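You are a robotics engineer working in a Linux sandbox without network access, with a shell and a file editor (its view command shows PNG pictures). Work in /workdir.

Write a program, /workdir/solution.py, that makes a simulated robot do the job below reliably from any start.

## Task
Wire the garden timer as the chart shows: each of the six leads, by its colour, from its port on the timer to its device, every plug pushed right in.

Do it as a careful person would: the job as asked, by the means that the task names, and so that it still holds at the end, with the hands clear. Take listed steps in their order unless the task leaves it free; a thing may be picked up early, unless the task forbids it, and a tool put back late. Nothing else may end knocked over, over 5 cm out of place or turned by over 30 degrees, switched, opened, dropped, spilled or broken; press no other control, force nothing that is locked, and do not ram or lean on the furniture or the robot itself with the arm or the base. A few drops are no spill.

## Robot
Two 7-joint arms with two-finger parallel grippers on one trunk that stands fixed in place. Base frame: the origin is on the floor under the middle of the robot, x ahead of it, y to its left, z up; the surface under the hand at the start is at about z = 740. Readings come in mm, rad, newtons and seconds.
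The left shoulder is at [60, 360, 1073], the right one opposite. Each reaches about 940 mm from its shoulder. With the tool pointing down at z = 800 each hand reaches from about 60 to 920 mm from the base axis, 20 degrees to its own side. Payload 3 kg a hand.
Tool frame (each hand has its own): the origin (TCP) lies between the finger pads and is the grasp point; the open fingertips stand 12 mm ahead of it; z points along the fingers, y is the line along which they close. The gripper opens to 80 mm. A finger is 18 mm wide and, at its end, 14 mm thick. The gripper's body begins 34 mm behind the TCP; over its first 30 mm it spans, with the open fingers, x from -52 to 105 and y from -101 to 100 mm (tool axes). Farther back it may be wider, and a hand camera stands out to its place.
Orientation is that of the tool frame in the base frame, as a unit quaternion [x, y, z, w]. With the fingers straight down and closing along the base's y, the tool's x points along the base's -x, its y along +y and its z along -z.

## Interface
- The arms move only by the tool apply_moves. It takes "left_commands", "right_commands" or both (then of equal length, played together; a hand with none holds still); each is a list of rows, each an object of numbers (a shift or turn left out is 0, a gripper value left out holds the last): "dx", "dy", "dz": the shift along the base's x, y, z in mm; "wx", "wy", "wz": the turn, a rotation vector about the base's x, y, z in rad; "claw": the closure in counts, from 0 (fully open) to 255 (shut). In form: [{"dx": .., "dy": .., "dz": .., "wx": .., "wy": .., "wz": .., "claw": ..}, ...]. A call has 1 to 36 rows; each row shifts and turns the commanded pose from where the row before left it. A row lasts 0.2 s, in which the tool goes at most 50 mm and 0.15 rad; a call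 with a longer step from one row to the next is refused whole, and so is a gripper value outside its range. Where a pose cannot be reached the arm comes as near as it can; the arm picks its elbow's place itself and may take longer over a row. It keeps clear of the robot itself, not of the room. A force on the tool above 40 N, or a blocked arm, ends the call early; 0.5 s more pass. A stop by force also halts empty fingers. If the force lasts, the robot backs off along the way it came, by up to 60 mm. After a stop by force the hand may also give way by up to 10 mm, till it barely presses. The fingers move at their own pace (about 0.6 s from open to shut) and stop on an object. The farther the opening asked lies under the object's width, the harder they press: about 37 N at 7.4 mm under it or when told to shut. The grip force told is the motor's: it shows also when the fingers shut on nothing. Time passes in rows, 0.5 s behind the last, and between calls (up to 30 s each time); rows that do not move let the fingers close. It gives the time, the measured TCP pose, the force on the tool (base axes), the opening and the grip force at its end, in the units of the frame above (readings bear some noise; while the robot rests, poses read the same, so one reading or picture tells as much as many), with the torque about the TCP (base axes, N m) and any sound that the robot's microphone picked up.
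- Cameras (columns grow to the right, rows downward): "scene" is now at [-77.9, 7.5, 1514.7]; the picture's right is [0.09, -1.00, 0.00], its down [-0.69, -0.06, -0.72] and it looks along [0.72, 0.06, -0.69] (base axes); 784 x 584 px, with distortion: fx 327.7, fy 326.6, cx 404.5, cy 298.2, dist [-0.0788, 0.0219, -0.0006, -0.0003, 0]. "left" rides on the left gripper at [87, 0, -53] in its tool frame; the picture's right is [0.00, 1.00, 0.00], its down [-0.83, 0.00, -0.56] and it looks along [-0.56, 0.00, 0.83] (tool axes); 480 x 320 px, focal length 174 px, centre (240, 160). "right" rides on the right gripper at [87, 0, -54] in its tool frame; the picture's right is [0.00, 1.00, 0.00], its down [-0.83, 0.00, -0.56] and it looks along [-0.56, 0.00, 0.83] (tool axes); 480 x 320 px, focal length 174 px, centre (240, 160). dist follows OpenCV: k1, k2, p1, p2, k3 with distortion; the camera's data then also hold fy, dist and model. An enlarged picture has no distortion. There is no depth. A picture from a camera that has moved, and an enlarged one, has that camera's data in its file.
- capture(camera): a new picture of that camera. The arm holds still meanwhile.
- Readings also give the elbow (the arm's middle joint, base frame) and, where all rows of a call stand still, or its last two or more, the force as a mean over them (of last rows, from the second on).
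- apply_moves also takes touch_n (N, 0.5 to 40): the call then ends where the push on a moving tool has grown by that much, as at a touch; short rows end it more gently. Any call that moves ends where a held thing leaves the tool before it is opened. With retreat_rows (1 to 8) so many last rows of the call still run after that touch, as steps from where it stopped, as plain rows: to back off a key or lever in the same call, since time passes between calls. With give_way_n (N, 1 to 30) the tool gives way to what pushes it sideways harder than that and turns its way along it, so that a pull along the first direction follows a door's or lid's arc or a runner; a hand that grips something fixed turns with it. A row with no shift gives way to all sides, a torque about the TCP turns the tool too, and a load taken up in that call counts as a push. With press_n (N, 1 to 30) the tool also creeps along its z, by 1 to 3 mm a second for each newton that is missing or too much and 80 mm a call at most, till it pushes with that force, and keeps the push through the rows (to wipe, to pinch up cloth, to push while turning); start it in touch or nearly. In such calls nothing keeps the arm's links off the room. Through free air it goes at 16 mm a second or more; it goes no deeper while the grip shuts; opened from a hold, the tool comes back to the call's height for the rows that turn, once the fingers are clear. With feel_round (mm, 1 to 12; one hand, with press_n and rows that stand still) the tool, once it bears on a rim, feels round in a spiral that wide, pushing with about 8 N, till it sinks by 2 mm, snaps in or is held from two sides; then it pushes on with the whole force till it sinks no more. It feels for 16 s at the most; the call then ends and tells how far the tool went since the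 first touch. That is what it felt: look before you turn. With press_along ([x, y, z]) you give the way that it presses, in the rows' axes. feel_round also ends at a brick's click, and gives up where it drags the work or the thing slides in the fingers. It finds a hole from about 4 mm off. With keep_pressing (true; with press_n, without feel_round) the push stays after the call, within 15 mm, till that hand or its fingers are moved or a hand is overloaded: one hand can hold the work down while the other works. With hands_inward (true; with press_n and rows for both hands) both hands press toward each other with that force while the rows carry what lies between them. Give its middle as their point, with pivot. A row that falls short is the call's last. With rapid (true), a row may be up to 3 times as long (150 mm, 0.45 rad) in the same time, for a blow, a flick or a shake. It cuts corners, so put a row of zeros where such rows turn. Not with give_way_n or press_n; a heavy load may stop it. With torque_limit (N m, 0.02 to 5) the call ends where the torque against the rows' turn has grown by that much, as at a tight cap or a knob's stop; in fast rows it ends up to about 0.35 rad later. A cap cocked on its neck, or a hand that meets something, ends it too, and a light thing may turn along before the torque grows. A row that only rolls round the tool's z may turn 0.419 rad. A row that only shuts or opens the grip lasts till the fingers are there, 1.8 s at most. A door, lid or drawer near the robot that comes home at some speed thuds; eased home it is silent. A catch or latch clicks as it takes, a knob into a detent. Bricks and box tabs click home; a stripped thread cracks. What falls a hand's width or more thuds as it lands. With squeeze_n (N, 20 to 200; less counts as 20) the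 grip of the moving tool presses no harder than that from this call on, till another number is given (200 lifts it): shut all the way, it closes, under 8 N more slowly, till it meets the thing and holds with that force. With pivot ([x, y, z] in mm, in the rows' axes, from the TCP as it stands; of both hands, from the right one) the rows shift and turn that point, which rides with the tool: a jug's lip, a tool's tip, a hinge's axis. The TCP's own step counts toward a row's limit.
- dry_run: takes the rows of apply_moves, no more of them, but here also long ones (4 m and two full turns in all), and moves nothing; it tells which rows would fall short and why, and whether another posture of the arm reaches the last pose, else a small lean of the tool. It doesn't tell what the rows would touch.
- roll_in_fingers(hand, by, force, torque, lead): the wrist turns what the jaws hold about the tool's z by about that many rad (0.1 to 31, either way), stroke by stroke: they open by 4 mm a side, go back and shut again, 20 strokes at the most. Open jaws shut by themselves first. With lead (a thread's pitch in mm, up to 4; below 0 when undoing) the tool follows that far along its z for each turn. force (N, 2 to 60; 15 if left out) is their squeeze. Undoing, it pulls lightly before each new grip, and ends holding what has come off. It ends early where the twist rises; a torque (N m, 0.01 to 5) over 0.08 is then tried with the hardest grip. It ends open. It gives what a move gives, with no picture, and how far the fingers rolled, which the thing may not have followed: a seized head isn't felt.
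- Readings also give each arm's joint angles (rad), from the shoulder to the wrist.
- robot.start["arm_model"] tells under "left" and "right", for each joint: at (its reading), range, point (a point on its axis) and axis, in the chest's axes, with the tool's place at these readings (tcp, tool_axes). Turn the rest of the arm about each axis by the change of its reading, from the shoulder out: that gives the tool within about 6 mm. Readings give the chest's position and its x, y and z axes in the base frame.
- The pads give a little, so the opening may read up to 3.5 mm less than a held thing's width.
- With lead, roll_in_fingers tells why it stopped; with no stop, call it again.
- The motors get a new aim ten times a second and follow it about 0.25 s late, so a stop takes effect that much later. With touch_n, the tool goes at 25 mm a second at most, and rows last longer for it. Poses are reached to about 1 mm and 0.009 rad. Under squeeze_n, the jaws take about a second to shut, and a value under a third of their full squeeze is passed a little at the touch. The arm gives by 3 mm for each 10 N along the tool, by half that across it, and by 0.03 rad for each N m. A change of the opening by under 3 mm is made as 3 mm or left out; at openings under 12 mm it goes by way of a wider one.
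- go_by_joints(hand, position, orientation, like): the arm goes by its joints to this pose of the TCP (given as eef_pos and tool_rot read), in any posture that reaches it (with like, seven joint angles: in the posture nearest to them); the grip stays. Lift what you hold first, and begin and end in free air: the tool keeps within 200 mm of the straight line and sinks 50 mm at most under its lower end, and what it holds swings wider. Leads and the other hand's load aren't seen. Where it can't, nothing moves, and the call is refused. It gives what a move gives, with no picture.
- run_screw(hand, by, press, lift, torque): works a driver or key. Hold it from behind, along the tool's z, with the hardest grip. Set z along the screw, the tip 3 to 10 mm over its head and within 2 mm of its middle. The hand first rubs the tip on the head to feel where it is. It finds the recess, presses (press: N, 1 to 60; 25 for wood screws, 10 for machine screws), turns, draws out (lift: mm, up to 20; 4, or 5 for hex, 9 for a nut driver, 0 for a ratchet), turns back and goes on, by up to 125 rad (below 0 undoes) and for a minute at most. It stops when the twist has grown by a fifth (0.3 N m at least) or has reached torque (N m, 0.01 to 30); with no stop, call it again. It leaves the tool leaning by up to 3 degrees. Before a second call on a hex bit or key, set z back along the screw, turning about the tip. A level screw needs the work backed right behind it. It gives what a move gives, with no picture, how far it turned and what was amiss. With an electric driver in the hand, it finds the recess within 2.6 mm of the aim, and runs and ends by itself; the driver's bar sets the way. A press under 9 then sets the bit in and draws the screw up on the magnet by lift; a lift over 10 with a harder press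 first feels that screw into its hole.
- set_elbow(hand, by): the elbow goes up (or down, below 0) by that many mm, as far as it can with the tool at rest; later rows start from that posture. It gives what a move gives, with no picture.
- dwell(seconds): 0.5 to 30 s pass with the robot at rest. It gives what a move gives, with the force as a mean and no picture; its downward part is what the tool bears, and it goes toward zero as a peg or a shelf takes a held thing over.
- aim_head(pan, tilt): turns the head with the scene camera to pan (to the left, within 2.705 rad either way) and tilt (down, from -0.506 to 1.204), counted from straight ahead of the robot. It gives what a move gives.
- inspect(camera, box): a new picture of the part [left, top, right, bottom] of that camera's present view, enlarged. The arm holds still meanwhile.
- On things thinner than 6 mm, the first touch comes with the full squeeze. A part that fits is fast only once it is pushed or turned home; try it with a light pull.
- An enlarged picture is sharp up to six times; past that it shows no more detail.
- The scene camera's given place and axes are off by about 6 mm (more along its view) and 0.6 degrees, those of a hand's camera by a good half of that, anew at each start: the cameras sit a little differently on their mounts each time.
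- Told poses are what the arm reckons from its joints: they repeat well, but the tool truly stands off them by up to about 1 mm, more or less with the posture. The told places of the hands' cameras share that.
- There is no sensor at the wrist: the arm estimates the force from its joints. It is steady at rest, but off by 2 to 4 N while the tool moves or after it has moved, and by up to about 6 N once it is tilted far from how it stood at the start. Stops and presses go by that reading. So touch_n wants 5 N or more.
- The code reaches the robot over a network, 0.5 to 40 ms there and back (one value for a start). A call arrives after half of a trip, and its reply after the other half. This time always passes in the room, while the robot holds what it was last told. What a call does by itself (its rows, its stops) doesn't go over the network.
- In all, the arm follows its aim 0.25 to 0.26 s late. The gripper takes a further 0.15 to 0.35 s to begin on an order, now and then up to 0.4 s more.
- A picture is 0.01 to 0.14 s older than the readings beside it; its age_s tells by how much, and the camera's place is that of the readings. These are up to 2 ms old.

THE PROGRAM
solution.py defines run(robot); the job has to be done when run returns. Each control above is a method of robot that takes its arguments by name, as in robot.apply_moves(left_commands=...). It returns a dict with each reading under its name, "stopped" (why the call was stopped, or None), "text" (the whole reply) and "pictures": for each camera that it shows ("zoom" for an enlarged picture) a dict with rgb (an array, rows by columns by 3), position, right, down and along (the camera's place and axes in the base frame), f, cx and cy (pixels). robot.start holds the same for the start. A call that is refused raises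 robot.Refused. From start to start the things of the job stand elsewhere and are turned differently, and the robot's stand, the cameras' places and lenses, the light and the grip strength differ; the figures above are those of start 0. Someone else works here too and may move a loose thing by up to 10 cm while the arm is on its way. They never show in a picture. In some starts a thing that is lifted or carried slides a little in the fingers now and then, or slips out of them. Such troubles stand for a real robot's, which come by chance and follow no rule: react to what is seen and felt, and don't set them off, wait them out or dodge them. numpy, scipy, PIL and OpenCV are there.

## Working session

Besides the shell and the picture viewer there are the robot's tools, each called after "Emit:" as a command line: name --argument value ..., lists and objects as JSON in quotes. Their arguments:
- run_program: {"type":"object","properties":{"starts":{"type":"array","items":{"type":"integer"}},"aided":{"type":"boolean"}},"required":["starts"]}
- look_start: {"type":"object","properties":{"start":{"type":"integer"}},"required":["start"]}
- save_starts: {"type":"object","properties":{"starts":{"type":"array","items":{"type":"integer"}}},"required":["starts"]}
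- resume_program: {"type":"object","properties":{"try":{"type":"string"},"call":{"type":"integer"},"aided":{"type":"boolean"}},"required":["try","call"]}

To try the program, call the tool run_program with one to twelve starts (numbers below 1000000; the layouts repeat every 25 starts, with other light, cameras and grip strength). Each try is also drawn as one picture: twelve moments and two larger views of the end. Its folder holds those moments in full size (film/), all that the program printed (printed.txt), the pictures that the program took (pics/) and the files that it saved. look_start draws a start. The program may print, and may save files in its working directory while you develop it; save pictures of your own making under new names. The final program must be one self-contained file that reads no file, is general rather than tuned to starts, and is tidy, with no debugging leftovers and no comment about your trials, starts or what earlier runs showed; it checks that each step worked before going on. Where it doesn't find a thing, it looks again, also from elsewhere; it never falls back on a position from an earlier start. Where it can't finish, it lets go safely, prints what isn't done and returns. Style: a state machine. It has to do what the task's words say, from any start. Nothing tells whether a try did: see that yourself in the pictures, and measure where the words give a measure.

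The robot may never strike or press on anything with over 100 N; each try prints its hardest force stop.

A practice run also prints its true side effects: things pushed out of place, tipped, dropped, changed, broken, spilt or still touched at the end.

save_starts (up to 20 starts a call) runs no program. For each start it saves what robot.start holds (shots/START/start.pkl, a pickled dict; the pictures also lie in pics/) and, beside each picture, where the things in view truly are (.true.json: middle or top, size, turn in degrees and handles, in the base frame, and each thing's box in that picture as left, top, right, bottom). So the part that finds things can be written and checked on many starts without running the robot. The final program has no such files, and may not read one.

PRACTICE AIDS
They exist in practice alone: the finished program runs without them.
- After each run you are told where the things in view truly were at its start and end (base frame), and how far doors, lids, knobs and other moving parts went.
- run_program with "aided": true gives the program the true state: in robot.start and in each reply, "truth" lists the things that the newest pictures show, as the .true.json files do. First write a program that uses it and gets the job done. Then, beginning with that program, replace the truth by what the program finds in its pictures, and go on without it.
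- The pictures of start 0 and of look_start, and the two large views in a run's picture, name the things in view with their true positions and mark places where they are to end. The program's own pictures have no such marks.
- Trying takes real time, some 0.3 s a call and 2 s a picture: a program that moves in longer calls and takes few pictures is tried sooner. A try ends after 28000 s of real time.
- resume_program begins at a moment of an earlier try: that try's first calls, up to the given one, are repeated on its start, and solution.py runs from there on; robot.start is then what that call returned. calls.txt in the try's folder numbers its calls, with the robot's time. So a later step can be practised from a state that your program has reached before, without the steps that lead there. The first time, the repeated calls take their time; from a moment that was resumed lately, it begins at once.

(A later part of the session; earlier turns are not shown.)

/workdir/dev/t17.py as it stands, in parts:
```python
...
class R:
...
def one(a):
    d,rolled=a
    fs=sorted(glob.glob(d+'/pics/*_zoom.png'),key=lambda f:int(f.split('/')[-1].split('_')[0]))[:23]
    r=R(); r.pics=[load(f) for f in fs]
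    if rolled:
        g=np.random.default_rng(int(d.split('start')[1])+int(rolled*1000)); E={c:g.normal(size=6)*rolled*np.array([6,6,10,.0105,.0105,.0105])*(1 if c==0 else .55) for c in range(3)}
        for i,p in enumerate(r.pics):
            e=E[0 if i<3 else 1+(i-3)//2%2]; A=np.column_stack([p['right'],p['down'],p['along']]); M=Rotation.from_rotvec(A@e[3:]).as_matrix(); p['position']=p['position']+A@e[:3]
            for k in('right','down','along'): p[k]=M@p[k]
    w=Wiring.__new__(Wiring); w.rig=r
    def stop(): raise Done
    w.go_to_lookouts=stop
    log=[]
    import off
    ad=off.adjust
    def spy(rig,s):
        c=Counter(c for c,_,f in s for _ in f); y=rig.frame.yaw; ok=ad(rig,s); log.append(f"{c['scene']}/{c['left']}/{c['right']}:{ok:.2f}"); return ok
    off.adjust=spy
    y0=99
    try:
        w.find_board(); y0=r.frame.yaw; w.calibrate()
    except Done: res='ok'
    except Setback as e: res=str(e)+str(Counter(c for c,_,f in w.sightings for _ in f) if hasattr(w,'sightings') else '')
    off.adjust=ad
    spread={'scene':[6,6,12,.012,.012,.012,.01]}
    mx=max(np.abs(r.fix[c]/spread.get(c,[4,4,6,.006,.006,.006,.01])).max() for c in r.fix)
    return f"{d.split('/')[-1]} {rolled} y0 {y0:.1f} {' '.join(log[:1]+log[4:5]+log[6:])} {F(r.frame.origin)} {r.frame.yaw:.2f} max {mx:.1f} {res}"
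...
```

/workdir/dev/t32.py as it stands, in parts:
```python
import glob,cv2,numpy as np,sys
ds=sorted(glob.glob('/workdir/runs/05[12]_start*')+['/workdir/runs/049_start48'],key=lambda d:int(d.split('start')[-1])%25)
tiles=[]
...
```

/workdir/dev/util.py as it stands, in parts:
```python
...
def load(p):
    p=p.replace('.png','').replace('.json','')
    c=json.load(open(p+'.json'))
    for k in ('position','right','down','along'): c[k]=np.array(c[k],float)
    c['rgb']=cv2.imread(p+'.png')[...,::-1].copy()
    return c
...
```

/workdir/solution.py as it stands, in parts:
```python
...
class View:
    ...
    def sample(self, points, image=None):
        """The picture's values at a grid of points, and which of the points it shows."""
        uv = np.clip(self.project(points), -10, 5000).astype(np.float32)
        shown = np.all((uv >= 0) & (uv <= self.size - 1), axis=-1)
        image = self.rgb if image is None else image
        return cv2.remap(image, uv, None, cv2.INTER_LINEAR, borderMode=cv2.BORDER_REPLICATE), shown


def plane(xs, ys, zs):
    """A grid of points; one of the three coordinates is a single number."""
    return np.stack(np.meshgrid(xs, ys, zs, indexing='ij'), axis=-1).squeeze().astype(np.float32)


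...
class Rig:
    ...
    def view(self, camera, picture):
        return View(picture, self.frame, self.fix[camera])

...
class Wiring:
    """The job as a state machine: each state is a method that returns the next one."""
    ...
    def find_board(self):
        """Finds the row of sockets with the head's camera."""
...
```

View /workdir/dev/v/charts.png

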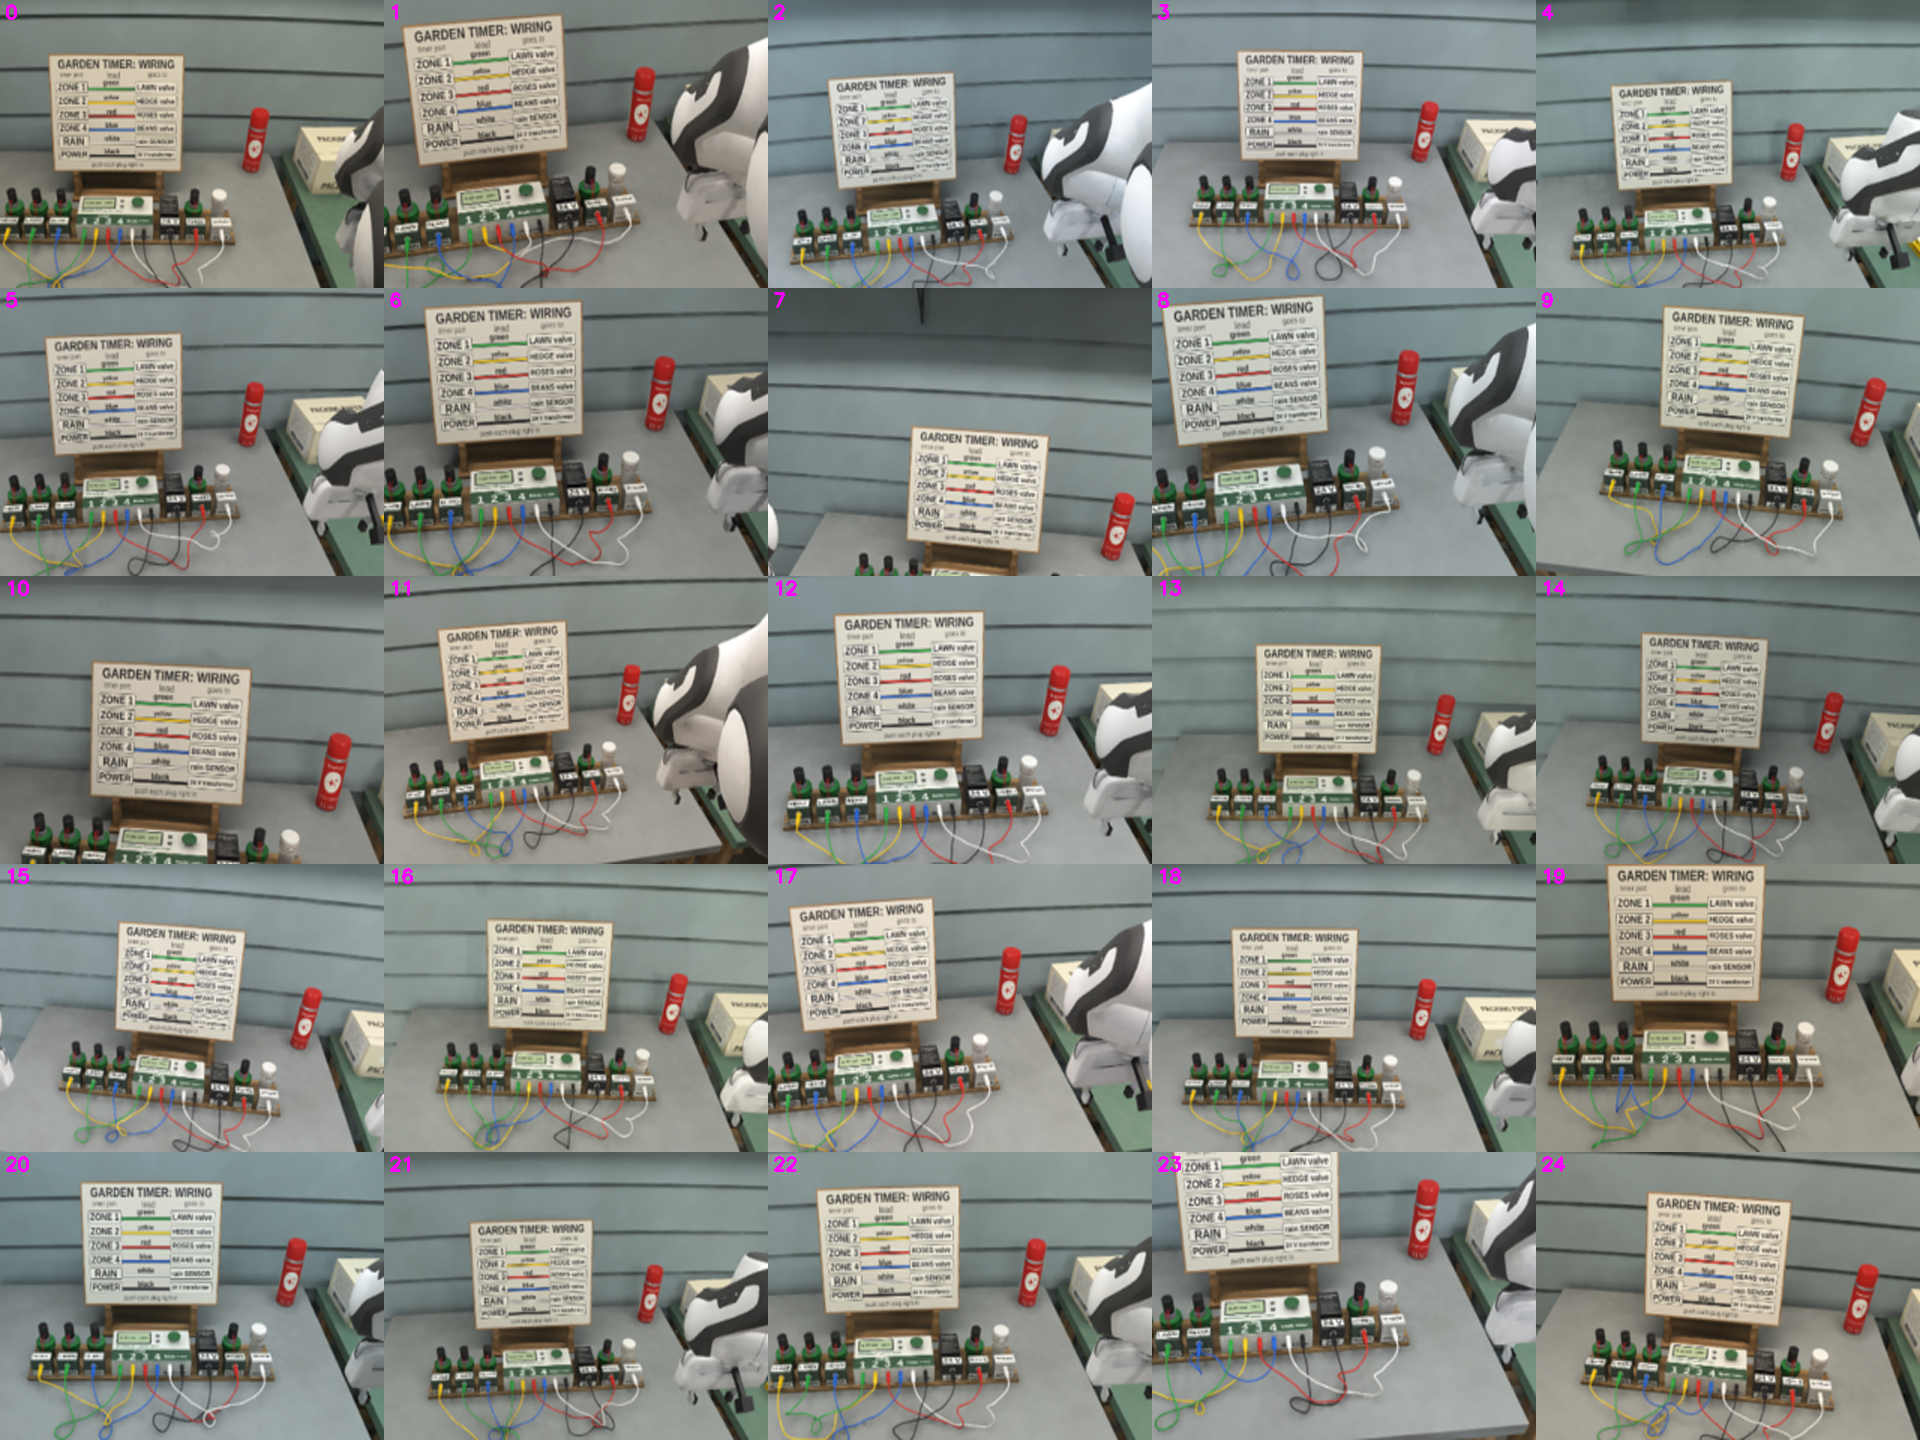

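```bash
cd /workdir/dev; cat > t33.py <<'E'
from t17 import *
ds=sorted(glob.glob('/workdir/runs/05[12]_start*')+['/workdir/runs/049_start48'],key=lambda d:int(d.split('start')[-1])%25)
def strip(d):
    fs=sorted(glob.glob(d+'/pics/*_zoom.png'),key=lambda f:int(f.split('/')[-1].split('_')[0]))
    r=R(); r.pics=[load(f) for f in fs[:3]]
    w=Wiring.__new__(Wiring); w.rig=r; w.find_board()
    g=plane(np.arange(40.,-10,-.8),np.arange(380.,-380,-.8),60)
    out=np.zeros(g.shape,np.uint8)
    for f in (fs[1],fs[0],fs[2]):
        im,sh=r.view('scene',load(f)).sample(g); out[sh]=im[sh]
    cv2.putText(out,str(int(d.split('start')[-1])%25),(0,18),0,0.55,(255,0,255),2)
    return out[...,::-1]
with Pool(4) as p: t=p.map(strip,ds)
t.append(0*t[0])
cv2.imwrite('v/labels.png',np.hstack([np.vstack(t[:13]),np.vstack(t[13:])]))
E
python t33.py; md5sum /workdir/solution.py /workdir/runs/052_start24/solution.py; grep -n -i -E "open\(|imread|imwrite|pickle|truth|start [0-9]|debug|TODO" /workdir/solution.py; for s in 24 65 66 70 72; do echo "== $s"; cat ../runs/052_start$s/printed.txt; done; grep -i -c -E "thud|stop" ../runs/052_*/calls.txt; head -5 ../runs/052_start24/calls.txt
```

```text
1d9f621e728ec2d8efd15abd37de9767  /workdir/solution.py
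1d9f621e728ec2d8efd15abd37de9767  /workdir/runs/052_start24/solution.py
== 24
All twelve plugs are right in.
== 65
take: the fingers stand 0.0 mm apart on the red lead
All twelve plugs are right in.
== 66
The yellow plug doesn't go into HEDGE; it is taken anew.
All twelve plugs are right in.
== 70
take: the fingers stand 6.2 mm apart on the blue lead
lay_down: the white lead was held up
All twelve plugs are right in.
== 72
take: the fingers stand 0.0 mm apart on the red lead
All twelve plugs are right in.
../runs/052_start24/calls.txt:0
../runs/052_start62/calls.txt:0
../runs/052_start63/calls.txt:0
../runs/052_start64/calls.txt:0
../runs/052_start65/calls.txt:0
../runs/052_start66/calls.txt:0
../runs/052_start67/calls.txt:0
../runs/052_start68/calls.txt:0
../runs/052_start69/calls.txt:0
../runs/052_start70/calls.txt:0
../runs/052_start71/calls.txt:0
../runs/052_start72/calls.txt:0
1 2.7 s apply_moves
2 2.7 s inspect
3 2.8 s inspect
4 2.8 s inspect
5 5.5 s apply_moves
```

View /workdir/dev/v/labels.png

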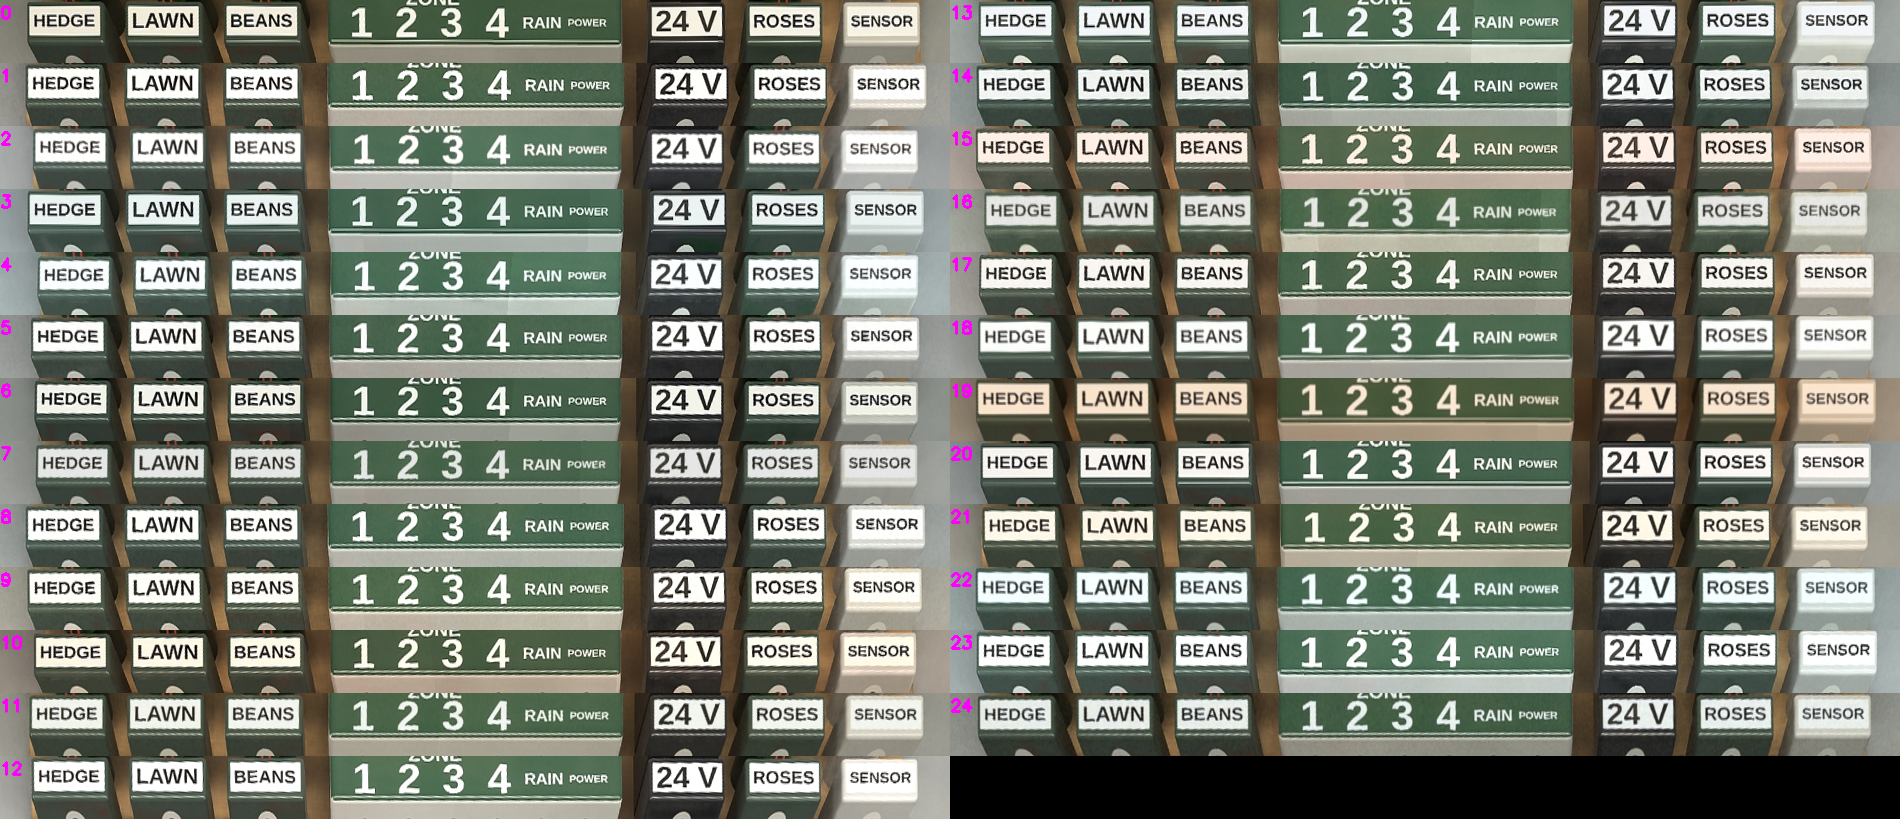

